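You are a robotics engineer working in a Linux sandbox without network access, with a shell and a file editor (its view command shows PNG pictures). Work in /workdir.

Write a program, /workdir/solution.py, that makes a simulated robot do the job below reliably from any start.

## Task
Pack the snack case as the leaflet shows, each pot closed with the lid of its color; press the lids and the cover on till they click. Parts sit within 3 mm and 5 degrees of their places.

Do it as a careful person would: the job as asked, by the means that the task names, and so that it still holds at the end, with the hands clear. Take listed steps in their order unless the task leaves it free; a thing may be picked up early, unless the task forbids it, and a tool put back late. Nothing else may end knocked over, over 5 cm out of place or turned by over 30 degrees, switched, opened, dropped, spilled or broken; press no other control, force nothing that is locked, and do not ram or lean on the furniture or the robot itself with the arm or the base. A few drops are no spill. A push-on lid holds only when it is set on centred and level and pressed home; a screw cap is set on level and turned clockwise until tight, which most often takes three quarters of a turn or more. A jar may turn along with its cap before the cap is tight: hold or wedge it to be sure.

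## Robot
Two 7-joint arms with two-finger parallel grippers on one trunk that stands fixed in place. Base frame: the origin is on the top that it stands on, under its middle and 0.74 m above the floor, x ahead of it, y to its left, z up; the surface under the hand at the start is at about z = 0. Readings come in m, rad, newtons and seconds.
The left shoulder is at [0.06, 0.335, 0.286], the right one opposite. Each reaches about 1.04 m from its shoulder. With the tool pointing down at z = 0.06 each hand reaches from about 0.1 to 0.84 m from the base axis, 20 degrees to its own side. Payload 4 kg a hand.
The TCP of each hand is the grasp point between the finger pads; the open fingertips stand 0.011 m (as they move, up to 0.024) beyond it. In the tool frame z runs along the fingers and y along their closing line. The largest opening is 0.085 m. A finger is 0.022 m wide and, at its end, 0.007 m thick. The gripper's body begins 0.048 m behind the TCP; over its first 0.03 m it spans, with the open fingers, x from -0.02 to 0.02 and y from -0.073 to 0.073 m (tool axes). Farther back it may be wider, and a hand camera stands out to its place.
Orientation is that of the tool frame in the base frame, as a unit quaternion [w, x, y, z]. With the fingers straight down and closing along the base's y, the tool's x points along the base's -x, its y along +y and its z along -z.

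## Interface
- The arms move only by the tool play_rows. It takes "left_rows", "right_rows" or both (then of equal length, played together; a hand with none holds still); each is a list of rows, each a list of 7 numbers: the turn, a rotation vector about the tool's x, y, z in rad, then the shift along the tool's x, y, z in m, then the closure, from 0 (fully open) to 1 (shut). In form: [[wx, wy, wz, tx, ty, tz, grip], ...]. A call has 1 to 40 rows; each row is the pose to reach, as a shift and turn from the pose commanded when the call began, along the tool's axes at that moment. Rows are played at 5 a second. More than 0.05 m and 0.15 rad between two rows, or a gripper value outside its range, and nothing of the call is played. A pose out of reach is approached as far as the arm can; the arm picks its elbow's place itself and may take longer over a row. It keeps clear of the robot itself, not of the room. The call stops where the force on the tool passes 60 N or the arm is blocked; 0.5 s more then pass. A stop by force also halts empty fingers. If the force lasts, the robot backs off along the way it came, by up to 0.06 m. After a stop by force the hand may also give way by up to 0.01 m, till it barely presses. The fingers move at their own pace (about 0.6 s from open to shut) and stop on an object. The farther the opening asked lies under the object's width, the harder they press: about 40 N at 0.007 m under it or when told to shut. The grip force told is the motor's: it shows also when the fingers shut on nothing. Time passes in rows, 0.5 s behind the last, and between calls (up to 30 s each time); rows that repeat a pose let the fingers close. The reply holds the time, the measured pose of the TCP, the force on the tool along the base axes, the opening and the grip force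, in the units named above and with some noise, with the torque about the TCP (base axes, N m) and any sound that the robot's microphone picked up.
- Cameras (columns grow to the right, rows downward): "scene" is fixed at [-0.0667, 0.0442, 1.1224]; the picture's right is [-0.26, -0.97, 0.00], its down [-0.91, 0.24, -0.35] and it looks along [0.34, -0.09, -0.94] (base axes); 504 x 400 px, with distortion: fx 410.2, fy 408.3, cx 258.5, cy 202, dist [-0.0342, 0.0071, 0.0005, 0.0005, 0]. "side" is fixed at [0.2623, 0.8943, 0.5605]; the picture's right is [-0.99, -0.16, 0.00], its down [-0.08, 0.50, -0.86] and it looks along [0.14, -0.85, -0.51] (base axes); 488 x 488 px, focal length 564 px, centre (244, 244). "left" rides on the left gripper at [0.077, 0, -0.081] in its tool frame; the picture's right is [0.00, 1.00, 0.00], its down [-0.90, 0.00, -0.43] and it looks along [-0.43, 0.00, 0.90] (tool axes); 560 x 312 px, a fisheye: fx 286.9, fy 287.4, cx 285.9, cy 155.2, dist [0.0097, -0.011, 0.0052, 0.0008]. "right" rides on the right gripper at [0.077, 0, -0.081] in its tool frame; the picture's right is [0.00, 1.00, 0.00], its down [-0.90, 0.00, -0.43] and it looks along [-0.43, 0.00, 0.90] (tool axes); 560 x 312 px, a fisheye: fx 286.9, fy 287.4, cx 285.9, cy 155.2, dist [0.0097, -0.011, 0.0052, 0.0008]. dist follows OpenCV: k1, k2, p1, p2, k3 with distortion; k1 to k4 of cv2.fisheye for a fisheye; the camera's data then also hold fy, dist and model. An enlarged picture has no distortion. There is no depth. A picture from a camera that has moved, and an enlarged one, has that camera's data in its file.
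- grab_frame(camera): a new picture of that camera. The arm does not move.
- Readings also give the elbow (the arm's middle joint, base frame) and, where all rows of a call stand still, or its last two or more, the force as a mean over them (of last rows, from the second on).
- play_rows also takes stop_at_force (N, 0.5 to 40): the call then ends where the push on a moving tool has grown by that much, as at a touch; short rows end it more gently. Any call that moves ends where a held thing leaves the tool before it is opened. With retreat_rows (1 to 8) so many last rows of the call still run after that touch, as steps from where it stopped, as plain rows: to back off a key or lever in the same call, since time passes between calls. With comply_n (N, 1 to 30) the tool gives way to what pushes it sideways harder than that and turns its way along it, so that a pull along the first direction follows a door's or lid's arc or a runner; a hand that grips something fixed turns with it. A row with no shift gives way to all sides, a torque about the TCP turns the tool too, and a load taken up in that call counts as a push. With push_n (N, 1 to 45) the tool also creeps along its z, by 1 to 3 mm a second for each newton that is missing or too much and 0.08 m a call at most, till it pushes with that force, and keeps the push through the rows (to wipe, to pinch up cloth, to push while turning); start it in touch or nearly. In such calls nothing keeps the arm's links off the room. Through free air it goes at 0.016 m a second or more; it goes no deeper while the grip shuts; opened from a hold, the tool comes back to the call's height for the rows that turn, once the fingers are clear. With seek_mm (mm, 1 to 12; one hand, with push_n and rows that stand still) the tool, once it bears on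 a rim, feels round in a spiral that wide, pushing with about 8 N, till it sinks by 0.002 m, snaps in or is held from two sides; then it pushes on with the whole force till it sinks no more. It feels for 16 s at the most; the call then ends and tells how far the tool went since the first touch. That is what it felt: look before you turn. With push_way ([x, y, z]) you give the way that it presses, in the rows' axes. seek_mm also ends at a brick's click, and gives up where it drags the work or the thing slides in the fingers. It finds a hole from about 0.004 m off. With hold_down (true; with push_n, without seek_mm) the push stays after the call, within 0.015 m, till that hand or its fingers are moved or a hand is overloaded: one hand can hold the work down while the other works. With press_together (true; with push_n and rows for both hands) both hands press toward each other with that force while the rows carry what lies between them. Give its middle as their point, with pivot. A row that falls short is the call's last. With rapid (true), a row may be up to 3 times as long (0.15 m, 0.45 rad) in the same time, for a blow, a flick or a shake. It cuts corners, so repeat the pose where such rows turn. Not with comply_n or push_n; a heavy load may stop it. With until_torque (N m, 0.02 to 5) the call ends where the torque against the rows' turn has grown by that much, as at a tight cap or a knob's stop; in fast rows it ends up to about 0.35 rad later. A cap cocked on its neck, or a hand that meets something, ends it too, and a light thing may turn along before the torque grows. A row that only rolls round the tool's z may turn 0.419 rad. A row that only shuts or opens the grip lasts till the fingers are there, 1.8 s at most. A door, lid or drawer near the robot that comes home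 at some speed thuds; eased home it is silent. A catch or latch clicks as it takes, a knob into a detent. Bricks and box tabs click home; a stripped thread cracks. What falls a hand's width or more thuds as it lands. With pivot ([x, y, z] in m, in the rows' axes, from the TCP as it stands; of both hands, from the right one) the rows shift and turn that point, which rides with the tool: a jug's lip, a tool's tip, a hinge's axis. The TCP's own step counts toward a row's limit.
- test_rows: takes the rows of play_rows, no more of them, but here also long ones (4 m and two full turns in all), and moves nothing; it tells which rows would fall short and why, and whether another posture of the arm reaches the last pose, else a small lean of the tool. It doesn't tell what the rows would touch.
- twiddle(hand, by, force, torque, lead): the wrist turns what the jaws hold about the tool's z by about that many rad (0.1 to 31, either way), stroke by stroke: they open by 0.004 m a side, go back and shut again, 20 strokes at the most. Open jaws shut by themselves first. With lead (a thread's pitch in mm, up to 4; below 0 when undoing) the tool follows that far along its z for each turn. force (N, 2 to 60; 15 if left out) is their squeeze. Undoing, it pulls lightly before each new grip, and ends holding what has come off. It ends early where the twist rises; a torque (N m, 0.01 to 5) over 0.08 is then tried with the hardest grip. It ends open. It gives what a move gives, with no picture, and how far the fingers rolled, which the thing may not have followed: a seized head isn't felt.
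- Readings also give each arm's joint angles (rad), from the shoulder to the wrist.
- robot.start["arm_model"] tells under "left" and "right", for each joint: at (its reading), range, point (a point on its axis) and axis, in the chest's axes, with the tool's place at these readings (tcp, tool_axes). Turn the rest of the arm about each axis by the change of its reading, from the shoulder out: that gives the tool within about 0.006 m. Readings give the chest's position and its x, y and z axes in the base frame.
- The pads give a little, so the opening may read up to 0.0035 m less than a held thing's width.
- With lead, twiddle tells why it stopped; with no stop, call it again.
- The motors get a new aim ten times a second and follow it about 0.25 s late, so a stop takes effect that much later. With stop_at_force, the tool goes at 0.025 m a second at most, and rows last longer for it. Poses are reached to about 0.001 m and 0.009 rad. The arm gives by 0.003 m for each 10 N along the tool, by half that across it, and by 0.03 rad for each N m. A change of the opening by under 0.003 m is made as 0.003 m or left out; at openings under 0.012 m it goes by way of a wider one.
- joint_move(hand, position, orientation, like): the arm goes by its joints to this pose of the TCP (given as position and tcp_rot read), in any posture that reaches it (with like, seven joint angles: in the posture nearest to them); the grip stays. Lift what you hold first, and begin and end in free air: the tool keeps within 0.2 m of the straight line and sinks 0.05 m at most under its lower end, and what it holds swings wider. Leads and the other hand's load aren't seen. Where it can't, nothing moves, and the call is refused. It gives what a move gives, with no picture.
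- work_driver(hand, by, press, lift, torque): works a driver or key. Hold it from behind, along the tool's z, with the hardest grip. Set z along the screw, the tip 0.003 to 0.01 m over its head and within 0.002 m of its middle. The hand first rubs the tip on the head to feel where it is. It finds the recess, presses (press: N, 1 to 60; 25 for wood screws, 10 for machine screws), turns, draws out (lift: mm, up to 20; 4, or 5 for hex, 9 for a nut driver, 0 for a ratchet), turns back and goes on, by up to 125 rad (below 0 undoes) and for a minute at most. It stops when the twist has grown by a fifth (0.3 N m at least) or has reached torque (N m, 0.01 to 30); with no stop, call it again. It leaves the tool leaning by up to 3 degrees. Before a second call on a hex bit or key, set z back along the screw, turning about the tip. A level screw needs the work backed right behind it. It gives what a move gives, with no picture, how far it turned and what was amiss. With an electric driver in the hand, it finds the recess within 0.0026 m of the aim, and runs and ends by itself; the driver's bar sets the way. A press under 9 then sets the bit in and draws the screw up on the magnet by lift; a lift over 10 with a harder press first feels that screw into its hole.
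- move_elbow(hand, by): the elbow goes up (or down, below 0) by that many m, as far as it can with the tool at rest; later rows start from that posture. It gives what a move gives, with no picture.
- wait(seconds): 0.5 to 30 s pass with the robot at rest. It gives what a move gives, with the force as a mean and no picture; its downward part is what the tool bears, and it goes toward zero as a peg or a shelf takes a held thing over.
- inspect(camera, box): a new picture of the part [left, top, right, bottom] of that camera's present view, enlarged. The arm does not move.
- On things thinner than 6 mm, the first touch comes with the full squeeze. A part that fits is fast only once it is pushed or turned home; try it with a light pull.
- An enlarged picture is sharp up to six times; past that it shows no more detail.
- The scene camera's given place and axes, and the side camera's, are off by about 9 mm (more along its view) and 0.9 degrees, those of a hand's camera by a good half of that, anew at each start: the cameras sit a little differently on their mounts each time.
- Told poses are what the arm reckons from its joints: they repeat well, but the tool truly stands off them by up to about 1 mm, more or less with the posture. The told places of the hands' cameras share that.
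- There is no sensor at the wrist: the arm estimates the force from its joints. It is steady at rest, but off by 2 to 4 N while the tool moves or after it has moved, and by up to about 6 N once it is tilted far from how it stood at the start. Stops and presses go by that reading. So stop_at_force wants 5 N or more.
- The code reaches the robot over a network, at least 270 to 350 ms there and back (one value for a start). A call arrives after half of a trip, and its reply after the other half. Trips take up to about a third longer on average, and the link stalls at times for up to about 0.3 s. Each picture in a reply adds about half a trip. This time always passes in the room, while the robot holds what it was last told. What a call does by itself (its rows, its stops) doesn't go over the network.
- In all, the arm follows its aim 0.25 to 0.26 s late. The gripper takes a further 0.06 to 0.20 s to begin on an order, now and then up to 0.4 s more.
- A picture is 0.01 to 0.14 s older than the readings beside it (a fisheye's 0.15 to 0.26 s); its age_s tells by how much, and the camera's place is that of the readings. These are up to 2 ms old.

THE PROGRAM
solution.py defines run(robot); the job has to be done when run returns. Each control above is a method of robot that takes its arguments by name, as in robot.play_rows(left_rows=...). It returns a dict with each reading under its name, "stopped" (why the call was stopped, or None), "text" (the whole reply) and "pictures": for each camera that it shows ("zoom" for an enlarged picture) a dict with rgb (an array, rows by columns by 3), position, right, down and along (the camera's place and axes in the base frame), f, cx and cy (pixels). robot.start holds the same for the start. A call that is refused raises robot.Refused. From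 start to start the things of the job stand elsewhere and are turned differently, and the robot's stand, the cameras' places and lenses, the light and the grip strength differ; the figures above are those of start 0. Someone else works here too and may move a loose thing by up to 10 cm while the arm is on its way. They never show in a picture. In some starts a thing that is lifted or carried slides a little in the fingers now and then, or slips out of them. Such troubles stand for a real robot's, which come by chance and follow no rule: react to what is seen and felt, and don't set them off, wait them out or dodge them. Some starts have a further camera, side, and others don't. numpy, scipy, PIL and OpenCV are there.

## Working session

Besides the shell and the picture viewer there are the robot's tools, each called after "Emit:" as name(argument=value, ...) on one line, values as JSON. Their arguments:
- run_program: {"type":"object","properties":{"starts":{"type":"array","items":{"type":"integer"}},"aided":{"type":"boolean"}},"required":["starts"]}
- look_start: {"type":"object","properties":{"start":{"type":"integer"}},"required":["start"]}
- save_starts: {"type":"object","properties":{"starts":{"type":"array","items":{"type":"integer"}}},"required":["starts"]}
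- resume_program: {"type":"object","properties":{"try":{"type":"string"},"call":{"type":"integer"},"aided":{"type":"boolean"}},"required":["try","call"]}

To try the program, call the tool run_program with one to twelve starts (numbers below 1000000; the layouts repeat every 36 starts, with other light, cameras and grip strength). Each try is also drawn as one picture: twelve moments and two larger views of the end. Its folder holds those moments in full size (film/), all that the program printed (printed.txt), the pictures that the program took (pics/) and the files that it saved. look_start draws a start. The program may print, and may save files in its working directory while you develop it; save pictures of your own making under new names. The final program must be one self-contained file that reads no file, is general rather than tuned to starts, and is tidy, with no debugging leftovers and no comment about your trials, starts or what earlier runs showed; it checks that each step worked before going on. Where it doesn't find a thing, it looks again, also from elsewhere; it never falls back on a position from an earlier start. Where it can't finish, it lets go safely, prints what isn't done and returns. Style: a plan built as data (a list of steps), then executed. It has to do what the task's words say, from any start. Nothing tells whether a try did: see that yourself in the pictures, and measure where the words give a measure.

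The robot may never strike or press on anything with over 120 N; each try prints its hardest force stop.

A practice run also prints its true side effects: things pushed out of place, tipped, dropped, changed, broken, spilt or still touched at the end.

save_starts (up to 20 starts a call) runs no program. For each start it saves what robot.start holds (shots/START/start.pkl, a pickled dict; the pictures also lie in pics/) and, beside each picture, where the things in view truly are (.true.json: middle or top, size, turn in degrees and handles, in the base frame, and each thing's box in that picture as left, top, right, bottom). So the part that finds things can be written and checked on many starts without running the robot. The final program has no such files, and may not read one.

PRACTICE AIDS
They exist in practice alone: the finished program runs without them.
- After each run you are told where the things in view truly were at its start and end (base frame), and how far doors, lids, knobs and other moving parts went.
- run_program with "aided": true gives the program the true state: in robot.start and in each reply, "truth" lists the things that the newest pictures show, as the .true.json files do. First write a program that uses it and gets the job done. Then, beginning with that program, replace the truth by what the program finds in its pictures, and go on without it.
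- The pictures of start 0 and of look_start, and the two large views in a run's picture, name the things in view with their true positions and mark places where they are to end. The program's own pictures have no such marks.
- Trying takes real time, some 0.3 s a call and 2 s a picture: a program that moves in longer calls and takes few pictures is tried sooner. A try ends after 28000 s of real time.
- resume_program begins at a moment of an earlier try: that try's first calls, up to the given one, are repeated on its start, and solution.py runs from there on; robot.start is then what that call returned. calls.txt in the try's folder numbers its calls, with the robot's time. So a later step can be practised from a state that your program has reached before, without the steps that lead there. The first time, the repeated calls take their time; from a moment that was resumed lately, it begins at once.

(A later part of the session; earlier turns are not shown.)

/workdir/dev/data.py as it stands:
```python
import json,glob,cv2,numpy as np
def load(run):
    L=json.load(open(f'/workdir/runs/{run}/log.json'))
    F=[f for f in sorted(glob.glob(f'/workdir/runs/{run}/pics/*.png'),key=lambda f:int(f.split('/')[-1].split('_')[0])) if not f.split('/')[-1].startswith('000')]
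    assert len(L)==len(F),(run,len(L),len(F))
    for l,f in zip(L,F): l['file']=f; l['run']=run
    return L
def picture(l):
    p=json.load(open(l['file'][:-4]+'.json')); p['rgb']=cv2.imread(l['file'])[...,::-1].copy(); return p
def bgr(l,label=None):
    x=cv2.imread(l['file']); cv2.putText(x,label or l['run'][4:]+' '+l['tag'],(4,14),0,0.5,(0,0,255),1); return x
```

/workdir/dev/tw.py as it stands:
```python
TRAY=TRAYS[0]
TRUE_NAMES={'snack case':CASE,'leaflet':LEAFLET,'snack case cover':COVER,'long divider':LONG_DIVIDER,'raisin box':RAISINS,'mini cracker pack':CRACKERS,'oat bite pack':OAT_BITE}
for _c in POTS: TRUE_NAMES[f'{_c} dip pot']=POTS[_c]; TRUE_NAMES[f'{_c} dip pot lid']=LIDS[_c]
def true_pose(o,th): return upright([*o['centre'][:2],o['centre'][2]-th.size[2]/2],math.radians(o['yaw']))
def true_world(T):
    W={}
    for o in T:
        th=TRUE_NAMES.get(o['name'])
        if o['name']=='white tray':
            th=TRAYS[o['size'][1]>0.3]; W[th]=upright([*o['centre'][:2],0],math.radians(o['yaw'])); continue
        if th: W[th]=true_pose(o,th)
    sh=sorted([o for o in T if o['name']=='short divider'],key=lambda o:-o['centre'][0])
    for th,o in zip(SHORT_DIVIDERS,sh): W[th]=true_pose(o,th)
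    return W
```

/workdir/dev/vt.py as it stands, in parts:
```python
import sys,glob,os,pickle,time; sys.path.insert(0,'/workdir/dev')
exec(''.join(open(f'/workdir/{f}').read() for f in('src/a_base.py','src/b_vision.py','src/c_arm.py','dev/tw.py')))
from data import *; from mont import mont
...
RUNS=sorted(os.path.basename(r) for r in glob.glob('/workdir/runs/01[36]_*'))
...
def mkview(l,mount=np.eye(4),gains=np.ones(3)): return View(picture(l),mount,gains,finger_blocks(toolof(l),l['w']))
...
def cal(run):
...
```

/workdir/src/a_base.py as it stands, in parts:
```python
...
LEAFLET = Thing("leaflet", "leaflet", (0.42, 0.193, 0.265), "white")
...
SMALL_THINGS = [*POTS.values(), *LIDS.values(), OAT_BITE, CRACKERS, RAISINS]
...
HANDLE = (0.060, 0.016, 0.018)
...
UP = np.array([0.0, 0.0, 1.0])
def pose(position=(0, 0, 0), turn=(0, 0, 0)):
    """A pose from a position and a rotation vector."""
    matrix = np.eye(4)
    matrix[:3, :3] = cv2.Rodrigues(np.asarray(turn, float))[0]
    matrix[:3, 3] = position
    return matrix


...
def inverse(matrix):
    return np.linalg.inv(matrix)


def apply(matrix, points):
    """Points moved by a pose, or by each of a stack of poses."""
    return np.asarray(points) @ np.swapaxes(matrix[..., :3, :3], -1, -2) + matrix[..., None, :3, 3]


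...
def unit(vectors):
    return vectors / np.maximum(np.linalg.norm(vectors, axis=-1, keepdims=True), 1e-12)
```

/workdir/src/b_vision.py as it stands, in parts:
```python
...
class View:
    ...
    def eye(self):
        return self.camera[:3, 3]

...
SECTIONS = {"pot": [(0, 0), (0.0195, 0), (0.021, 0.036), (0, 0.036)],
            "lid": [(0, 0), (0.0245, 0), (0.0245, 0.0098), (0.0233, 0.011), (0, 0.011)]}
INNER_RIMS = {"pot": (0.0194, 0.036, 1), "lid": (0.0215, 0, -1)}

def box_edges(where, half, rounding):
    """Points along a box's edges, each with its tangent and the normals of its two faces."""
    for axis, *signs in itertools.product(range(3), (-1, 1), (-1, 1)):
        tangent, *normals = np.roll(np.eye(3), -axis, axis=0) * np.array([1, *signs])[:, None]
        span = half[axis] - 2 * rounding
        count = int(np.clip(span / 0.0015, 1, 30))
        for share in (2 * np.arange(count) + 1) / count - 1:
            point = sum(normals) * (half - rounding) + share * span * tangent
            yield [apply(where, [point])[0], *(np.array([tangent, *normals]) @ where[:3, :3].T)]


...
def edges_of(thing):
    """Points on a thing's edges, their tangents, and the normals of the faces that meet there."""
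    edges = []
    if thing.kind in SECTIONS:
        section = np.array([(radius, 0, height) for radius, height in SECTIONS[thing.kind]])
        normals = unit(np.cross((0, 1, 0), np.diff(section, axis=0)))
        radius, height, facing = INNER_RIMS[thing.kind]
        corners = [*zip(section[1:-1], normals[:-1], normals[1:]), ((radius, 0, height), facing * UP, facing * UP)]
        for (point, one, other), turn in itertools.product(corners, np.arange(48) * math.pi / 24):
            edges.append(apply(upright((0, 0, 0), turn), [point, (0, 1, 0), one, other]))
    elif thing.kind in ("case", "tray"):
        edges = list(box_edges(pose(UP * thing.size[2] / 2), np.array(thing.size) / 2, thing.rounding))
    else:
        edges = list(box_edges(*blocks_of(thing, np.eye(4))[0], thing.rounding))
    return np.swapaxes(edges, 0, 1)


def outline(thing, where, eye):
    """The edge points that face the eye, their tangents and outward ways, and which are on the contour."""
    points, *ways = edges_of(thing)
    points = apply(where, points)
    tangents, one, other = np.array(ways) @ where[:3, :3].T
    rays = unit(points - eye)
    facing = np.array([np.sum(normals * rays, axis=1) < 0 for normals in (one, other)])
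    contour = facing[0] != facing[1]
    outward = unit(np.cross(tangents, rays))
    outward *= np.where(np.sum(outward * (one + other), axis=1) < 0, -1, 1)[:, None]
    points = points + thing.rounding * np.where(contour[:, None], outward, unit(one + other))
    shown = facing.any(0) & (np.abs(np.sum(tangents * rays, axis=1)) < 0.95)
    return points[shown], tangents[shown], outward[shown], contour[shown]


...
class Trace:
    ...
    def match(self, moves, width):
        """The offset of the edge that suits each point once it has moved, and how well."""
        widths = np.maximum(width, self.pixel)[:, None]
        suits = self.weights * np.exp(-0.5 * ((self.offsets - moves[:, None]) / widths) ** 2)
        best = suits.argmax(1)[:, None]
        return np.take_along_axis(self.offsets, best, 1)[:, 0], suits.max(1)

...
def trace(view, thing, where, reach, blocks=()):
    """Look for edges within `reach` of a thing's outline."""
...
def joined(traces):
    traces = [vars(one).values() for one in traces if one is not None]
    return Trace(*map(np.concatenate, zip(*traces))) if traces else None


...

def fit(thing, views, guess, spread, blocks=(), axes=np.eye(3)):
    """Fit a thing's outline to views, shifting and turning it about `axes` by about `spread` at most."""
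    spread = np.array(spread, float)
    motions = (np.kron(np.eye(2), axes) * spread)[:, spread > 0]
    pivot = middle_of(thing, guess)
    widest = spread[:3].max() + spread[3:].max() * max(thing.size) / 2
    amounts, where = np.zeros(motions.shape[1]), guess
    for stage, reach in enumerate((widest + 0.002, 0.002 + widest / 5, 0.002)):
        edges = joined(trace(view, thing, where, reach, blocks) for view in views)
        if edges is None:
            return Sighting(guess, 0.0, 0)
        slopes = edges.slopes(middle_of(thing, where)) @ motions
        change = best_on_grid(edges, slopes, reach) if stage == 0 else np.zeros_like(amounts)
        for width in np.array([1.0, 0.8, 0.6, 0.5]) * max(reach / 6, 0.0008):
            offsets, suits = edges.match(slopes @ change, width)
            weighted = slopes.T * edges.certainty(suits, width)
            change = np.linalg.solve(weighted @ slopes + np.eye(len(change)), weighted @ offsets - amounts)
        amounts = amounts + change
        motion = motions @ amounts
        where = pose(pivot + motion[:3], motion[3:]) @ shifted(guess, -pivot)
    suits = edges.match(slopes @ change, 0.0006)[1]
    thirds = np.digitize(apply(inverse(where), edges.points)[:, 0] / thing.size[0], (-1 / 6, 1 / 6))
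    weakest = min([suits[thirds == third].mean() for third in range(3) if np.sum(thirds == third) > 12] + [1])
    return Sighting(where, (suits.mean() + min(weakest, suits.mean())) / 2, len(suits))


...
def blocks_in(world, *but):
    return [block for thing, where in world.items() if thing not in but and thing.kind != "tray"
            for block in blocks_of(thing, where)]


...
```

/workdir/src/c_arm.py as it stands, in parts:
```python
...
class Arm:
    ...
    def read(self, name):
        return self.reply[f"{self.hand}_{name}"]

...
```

View /workdir/dev/view/m.png

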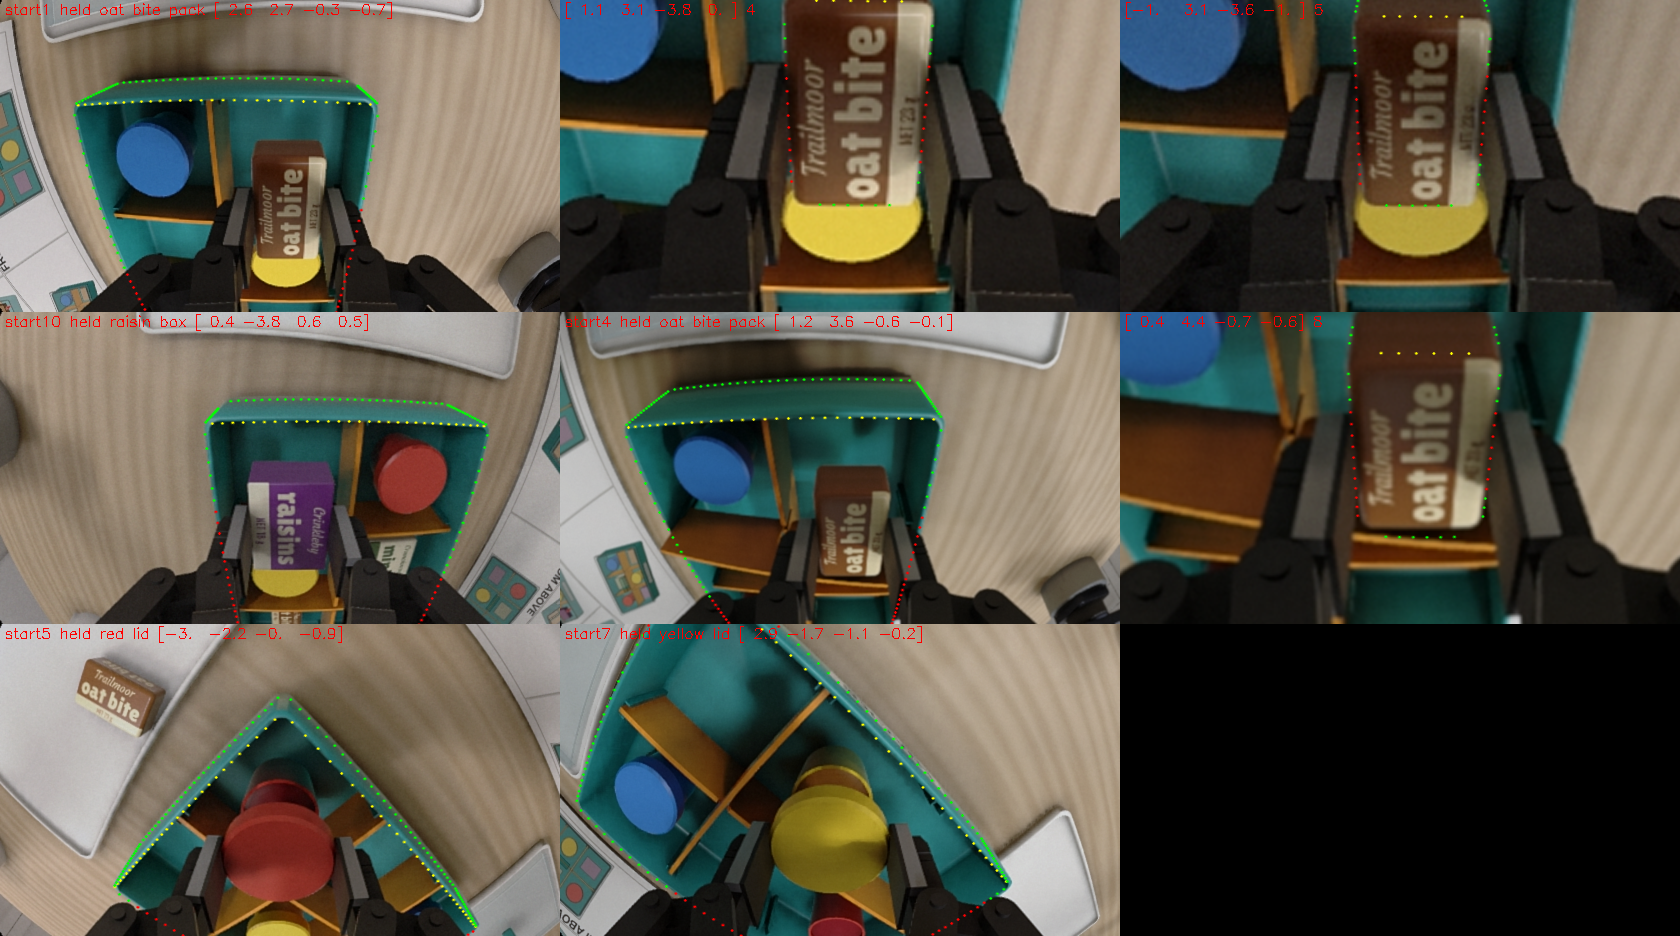

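```bash
cd /workdir && python3 - <<'E'
s=open('src/b_vision.py').read()
s=s.replace("count = int(np.clip(span / 0.0015, 1, 30))","count = int(np.clip(span / 0.001, 1, 30))")
s=s.replace('''    elif thing.kind in ("case", "tray"):
        edges = list(box_edges(pose(UP * thing.size[2] / 2), np.array(thing.size) / 2, thing.rounding))
''','''    elif thing.kind in ("case", "tray"):
        half = np.array(thing.size) / 2
        edges = list(box_edges(pose(UP * half[2]), half, thing.rounding))
        if thing.kind == "case":
            inner = box_edges(pose(UP * half[2]), half - (INNER_RIM, INNER_RIM, 0), thing.rounding)
            edges += [[point, tangent, UP, UP] for point, tangent, one, other in inner if (one + other)[2] > 0]
''')
s=s.replace('INNER_RIMS = {','INNER_RIM = 0.002\nINNER_RIMS = {')
s=s.replace('''    facing = np.array([np.sum(normals * rays, axis=1) < 0 for normals in (one, other)])
    contour = facing[0] != facing[1]
''','''    facing = np.array([-np.sum(normals * rays, axis=1) for normals in (one, other)])
    contour = facing.min(0) < 0
''')
s=s.replace("    shown = facing.any(0) & (np.abs(np.sum(tangents * rays, axis=1)) < 0.95)\n","    shown = (facing.max(0) > GRAZING) & (np.abs(np.sum(tangents * rays, axis=1)) < 0.95)\n")
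s=s.replace('INNER_RIM = 0.002\n','INNER_RIM = 0.002\nGRAZING = 0.3   # glossy faces seen at a flatter angle mirror what lies behind them\n')
s=s.replace("def fit(thing, views, guess, spread, blocks=(), axes=np.eye(3)):","def fit(thing, views, guess, spread, blocks=(), axes=np.eye(3), riders=()):")
s=s.replace("        edges = joined(trace(view, thing, where, reach, blocks) for view in views)\n","        edges = joined(trace(view, part, where @ place, reach, blocks)\n                       for view in views for part, place in [(thing, np.eye(4)), *riders])\n")
open('src/b_vision.py','w').write(s)
E
cd dev && cat > v9.py <<'E'
from vt import *
C=pickle.load(open('/workdir/dev/cal.pkl','rb'))
NAMES={t.name:t for t in [*SMALL_THINGS,COVER]}; R={}
for run in RUNS:
    L=load(run)
    for i,l in enumerate(L):
        stage,_,name=l['tag'].partition(' ')
        if stage=='hover' and name[:-5] in NAMES: th=NAMES[name[:-5]]
        elif stage=='calib' or (stage=='done' and 'zoom' not in name and name!='cover'): th=CASE
        else: continue
        T=true_world(l['truth'])
        if th not in T: continue
        v=mkview(l,*C[run][l['hand']]); bl=blocks_in(T,th,LEAFLET)
        w=fit(th,[v],T[th],(.003,.003,0,0,0,0 if th.kind in SECTIONS else .02),bl).where; e=trace(v,th,w,0.003,bl)
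        if e is None: continue
        o,s=e.match(np.zeros(len(e.points)),0.0007); P=apply(inverse(w),e.points); E=apply(inverse(w),[v.eye])[0]; O=e.outward@w[:3,:3]
        for p,a,b,n in zip(P,o,s,O):
            if th.kind in SECTIONS: r=np.hypot(*p[:2]); k=(th.kind,round(r*1000,1),round(p[2]*1000),'near' if p[:2]@unit(E[:2])>r*.5 else 'far' if p[:2]@unit(E[:2])<-r*.5 else 'side'); a*=np.sign(n[:2]@p[:2])
            else:
                h=np.array(HANDLE if th is COVER else th.size)/2; ax=np.argmax(np.abs(p[:2])-h[:2]); 
                k=(th.name[:6],'top' if p[2]>th.size[2]-th.rounding-2e-4 else 'bot' if p[2]<th.size[2]-2*h[2]+th.rounding+2e-4 else 'vert','xy'[ax]+('in' if h[ax]-abs(p[ax])>0.0022 else ''),'near' if E[ax]*np.sign(p[ax])>h[ax] else 'far'); a*=np.sign(n[ax]*p[ax])
            R.setdefault(k,[]).append((a,b))
for k in sorted(R,key=str):
    a,b=np.array(R[k]).T; g=b>0.12
    if g.sum()>150 and k[1]!='vert': print(*k,f'n{len(a)} hit{g.mean():.2f} med {1000*np.median(a[g]):.2f} sd {1000*a[g].std():.2f}')
E
python3 v9.py | sed 's/np.float64//g' | paste - - 
```

```text
cover top y far n864 hit1.00 med -0.27 sd 0.15	cracke top x far n240 hit1.00 med 0.02 sd 0.12
cracke top y far n540 hit1.00 med -0.10 sd 0.09	lid 23.3 11 far n832 hit1.00 med 0.32 sd 0.30
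lid 23.3 11 near n832 hit0.58 med -0.27 sd 0.08	lid 23.3 11 side n832 hit0.78 med -0.28 sd 0.49
lid 24.5 10 far n405 hit1.00 med -0.04 sd 0.08	lid 24.5 10 near n832 hit1.00 med 0.17 sd 0.11
lid 24.5 10 side n832 hit1.00 med 0.04 sd 0.08	oat bi top y far n704 hit0.99 med -0.18 sd 0.10
pot 19.4 36 far n928 hit1.00 med 0.07 sd 0.03	pot 19.4 36 near n928 hit1.00 med 0.10 sd 0.05
pot 19.4 36 side n928 hit1.00 med 0.07 sd 0.07	pot 21.0 36 far n928 hit1.00 med 0.04 sd 0.04
pot 21.0 36 near n928 hit1.00 med 0.08 sd 0.06	pot 21.0 36 side n928 hit1.00 med 0.04 sd 0.05
raisin top x far n272 hit1.00 med 0.08 sd 0.08	raisin top x near n272 hit1.00 med 0.17 sd 0.17
raisin top y far n782 hit1.00 med -0.07 sd 0.07	snack  top x far n11146 hit0.99 med -0.03 sd 0.35
snack  top x near n1082 hit0.68 med -0.22 sd 0.34	snack  top xin far n11246 hit0.56 med 0.16 sd 0.46
snack  top xin near n1085 hit0.97 med 0.06 sd 0.23	snack  top y far n12383 hit0.99 med 0.03 sd 0.35
snack  top y near n1138 hit0.80 med -0.08 sd 0.46	snack  top yin far n12771 hit0.69 med 0.20 sd 0.37
snack  top yin near n1148 hit0.96 med 0.04 sd 0.26	
```

```bash
cd /workdir && ls -la . src dev && cat src/a_base.py
```

```text
.:
total 72
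drwxr-xr-x  9 agent agent  4096 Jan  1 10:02 .
drwxr-xr-x 22 root  root   4096 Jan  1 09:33 ..
drwxr-xr-x  2 agent agent  4096 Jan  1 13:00 __pycache__
drwxr-xr-x  3 agent agent  4096 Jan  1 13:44 dev
drwxr-xr-x  2 agent agent  4096 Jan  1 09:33 pics
drwxr-xr-x 41 agent agent  4096 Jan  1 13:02 runs
drwxr-xr-x 38 agent agent  4096 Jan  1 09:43 shots
-rw-r--r--  1 agent agent 32824 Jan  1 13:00 solution.py
drwxr-xr-x  2 agent agent  4096 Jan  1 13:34 src
drwxr-xr-x  3 agent agent  4096 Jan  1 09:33 start0

dev:
total 172
drwxr-xr-x 3 agent agent 4096 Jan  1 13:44 .
drwxr-xr-x 9 agent agent 4096 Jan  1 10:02 ..
-rw-r--r-- 1 agent agent 5212 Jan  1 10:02 aid1.py
-rw-r--r-- 1 agent agent 8477 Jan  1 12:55 aid2.py
-rw-r--r-- 1 agent agent 8291 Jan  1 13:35 cal.pkl
-rw-r--r-- 1 agent agent 1986 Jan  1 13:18 col.py
-rw-r--r-- 1 agent agent  634 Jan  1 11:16 data.py
-rw-r--r-- 1 agent agent  532 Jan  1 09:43 dump.py
-rw-r--r-- 1 agent agent 1110 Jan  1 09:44 e1.py
-rw-r--r-- 1 agent agent 1279 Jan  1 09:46 e2.py
-rw-r--r-- 1 agent agent 1170 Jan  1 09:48 e3.py
-rw-r--r-- 1 agent agent 1807 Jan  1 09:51 e4.py
-rw-r--r-- 1 agent agent 1435 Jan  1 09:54 e5.py
-rw-r--r-- 1 agent agent  914 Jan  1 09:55 grip.py
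-rw-r--r-- 1 agent agent 1095 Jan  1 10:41 k1.py
-rw-r--r-- 1 agent agent 1500 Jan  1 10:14 l1.py
-rw-r--r-- 1 agent agent 1605 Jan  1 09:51 lay.py
-rw-r--r-- 1 agent agent 1049 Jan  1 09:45 leaf.py
-rw-r--r-- 1 agent agent 2117 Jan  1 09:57 m2.py
-rwxr-xr-x 1 agent agent   63 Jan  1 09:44 mk.sh
-rwxr-xr-x 1 agent agent   83 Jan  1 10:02 mk2.sh
-rw-r--r-- 1 agent agent 4483 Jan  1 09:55 mlib.py
-rw-r--r-- 1 agent agent  867 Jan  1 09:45 mont.py
-rw-r--r-- 1 agent agent 1106 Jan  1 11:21 sq.py
-rw-r--r-- 1 agent agent 1012 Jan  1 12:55 t_plan.py
-rw-r--r-- 1 agent agent  588 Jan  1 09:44 truth.py
-rw-r--r-- 1 agent agent  820 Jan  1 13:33 tw.py
-rw-r--r-- 1 agent agent 1492 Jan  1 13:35 v2.py
-rw-r--r-- 1 agent agent 1615 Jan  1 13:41 v3.py
-rw-r--r-- 1 agent agent 1082 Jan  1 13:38 v4.py
-rw-r--r-- 1 agent agent 1493 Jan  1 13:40 v5.py
-rw-r--r-- 1 agent agent 1021 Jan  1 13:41 v6.py
-rw-r--r-- 1 agent agent 2449 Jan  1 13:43 v7.py
-rw-r--r-- 1 agent agent 1108 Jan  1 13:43 v8.py
-rw-r--r-- 1 agent agent 1704 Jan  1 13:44 v9.py
drwxr-xr-x 2 agent agent 4096 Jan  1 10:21 view
-rw-r--r-- 1 agent agent 2528 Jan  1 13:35 vt.py

src:
total 64
drwxr-xr-x 2 agent agent  4096 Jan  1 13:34 .
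drwxr-xr-x 9 agent agent  4096 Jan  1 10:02 ..
-rw-r--r-- 1 agent agent  5311 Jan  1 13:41 a_base.py
-rw-r--r-- 1 agent agent 20974 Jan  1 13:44 b_vision.py
-rw-r--r-- 1 agent agent 13906 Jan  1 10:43 c_arm.py
-rw-r--r-- 1 agent agent  4507 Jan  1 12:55 d_grasp.py
"""Pack the snack case as its leaflet shows.

The plan is a list of steps.  For each step a part is found by its colours, measured
by fitting its outline in the hand cameras, gripped, measured again in the fingers,
set into its seat by feel, and checked in a last picture.

Poses are 4 x 4 matrices in the base frame.  A thing's origin is the middle of its
underside, with x along its long side.  Lengths are in metres, angles in radians.
"""
import functools
import itertools
import math
from dataclasses import dataclass

import cv2
import numpy as np
from scipy import ndimage
from scipy.spatial.transform import Rotation

# ---------------------------------------------------------------------------------
# The things and the plan
# ---------------------------------------------------------------------------------


@dataclass(frozen=True)
class Thing:
    name: str
    kind: str
    size: tuple
    colour: str
    rounding: float = 0.0   # of its edges


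CASE = Thing("snack case", "case", (0.246, 0.166, 0.056), "teal", 0.001)
TRAYS = [Thing("snack tray", "tray", (0.28, 0.28, 0.012), "white", 0.002),
         Thing("divider tray", "tray", (0.28, 0.32, 0.012), "white", 0.002)]
LEAFLET = Thing("leaflet", "leaflet", (0.42, 0.193, 0.265), "white")
COVER = Thing("cover", "cover", (0.253, 0.173, 0.030), "teal", 0.003)
LONG_DIVIDER = Thing("long divider", "divider", (0.238, 0.003, 0.042), "orange")
SHORT_DIVIDERS = [Thing(f"{order} short divider", "divider", (0.158, 0.003, 0.042), "orange")
                  for order in ("first", "second")]
POTS = {colour: Thing(f"{colour} pot", "pot", (0.042, 0.042, 0.036), colour)
        for colour in ("blue", "yellow", "red")}
LIDS = {colour: Thing(f"{colour} lid", "lid", (0.049, 0.049, 0.011), colour) for colour in POTS}
OAT_BITE = Thing("oat bite pack", "pack", (0.054, 0.030, 0.020), "brown", 0.0025)
CRACKERS = Thing("cracker pack", "pack", (0.046, 0.042, 0.030), "green", 0.0025)
RAISINS = Thing("raisin box", "pack", (0.050, 0.036, 0.022), "purple", 0.0006)
DIVIDERS = [LONG_DIVIDER, *SHORT_DIVIDERS]
SMALL_THINGS = [*POTS.values(), *LIDS.values(), OAT_BITE, CRACKERS, RAISINS]

WALL = 0.003
FLOOR = 0.006        # inside of the case
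TRAY_FLOOR = 0.005
RACK_FLOOR = 0.009
CELL = 0.08
LID_SEAT = 0.029     # underside of a closed lid over the underside of its pot
COVER_SEAT = 0.048   # underside of the closed cover over the underside of the case
HANDLE = (0.060, 0.016, 0.018)


@dataclass(frozen=True)
class Step:
    """Put a thing on its support: x runs to the robot's right, y away from the label."""
    thing: Thing
    support: Thing
    seat: tuple
    turn: float = 0.0
    clicks: bool = False


PLAN = [
    Step(LONG_DIVIDER, CASE, (0, 0, FLOOR)),
    Step(SHORT_DIVIDERS[0], CASE, (-CELL / 2, 0, FLOOR), math.pi / 2),
    Step(SHORT_DIVIDERS[1], CASE, (CELL / 2, 0, FLOOR), math.pi / 2),
    Step(POTS["blue"], CASE, (CELL, CELL / 2, FLOOR)),
    Step(POTS["yellow"], CASE, (0, -CELL / 2, FLOOR)),
    Step(POTS["red"], CASE, (-CELL, CELL / 2, FLOOR)),
    Step(LIDS["blue"], POTS["blue"], (0, 0, LID_SEAT), clicks=True),
    Step(LIDS["yellow"], POTS["yellow"], (0, 0, LID_SEAT), clicks=True),
    Step(LIDS["red"], POTS["red"], (0, 0, LID_SEAT), clicks=True),
    Step(OAT_BITE, CASE, (CELL, -CELL / 2, FLOOR)),
    Step(CRACKERS, CASE, (0, CELL / 2, FLOOR)),
    Step(RAISINS, CASE, (-CELL, -CELL / 2, FLOOR)),
    Step(COVER, CASE, (0, 0, COVER_SEAT), clicks=True),
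]


class Setback(Exception):
    """A move or a check went wrong; the step may be tried again."""


# ---------------------------------------------------------------------------------
# Poses
# ---------------------------------------------------------------------------------

UP = np.array([0.0, 0.0, 1.0])


def pose(position=(0, 0, 0), turn=(0, 0, 0)):
    """A pose from a position and a rotation vector."""
    matrix = np.eye(4)
    matrix[:3, :3] = cv2.Rodrigues(np.asarray(turn, float))[0]
    matrix[:3, 3] = position
    return matrix


def upright(position, yaw=0.0):
    return pose(position, (0, 0, yaw))


def tool_pose(position, yaw=0.0, lean=0.0):
    """Fingers down, the camera trailing the heading `yaw`; a lean over 0 raises the camera."""
    return upright(position, yaw) @ pose(turn=(0, math.pi + lean, 0))


def tool_angles(tool):
    """The yaw and lean of a tool pose."""
    return math.atan2(-tool[0, 1], tool[1, 1]), math.atan2(tool[2, 0], -tool[2, 2])


def shifted(matrix, shift):
    return pose(shift) @ matrix


def inverse(matrix):
    return np.linalg.inv(matrix)


def apply(matrix, points):
    """Points moved by a pose, or by each of a stack of poses."""
    return np.asarray(points) @ np.swapaxes(matrix[..., :3, :3], -1, -2) + matrix[..., None, :3, 3]


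def yaw_of(matrix):
    return math.atan2(matrix[1, 0], matrix[0, 0])


def tilt_of(matrix):
    return math.acos(np.clip(matrix[2, 2], -1, 1))


def turn_of(matrix):
    return Rotation.from_matrix(matrix[:3, :3]).as_rotvec()


def wrap(angle, period=2 * math.pi):
    return (angle + period / 2) % period - period / 2


def distance(one, other):
    """The level distance between two poses."""
    return float(np.linalg.norm(one[:2, 3] - other[:2, 3]))


def unit(vectors):
    return vectors / np.maximum(np.linalg.norm(vectors, axis=-1, keepdims=True), 1e-12)
```

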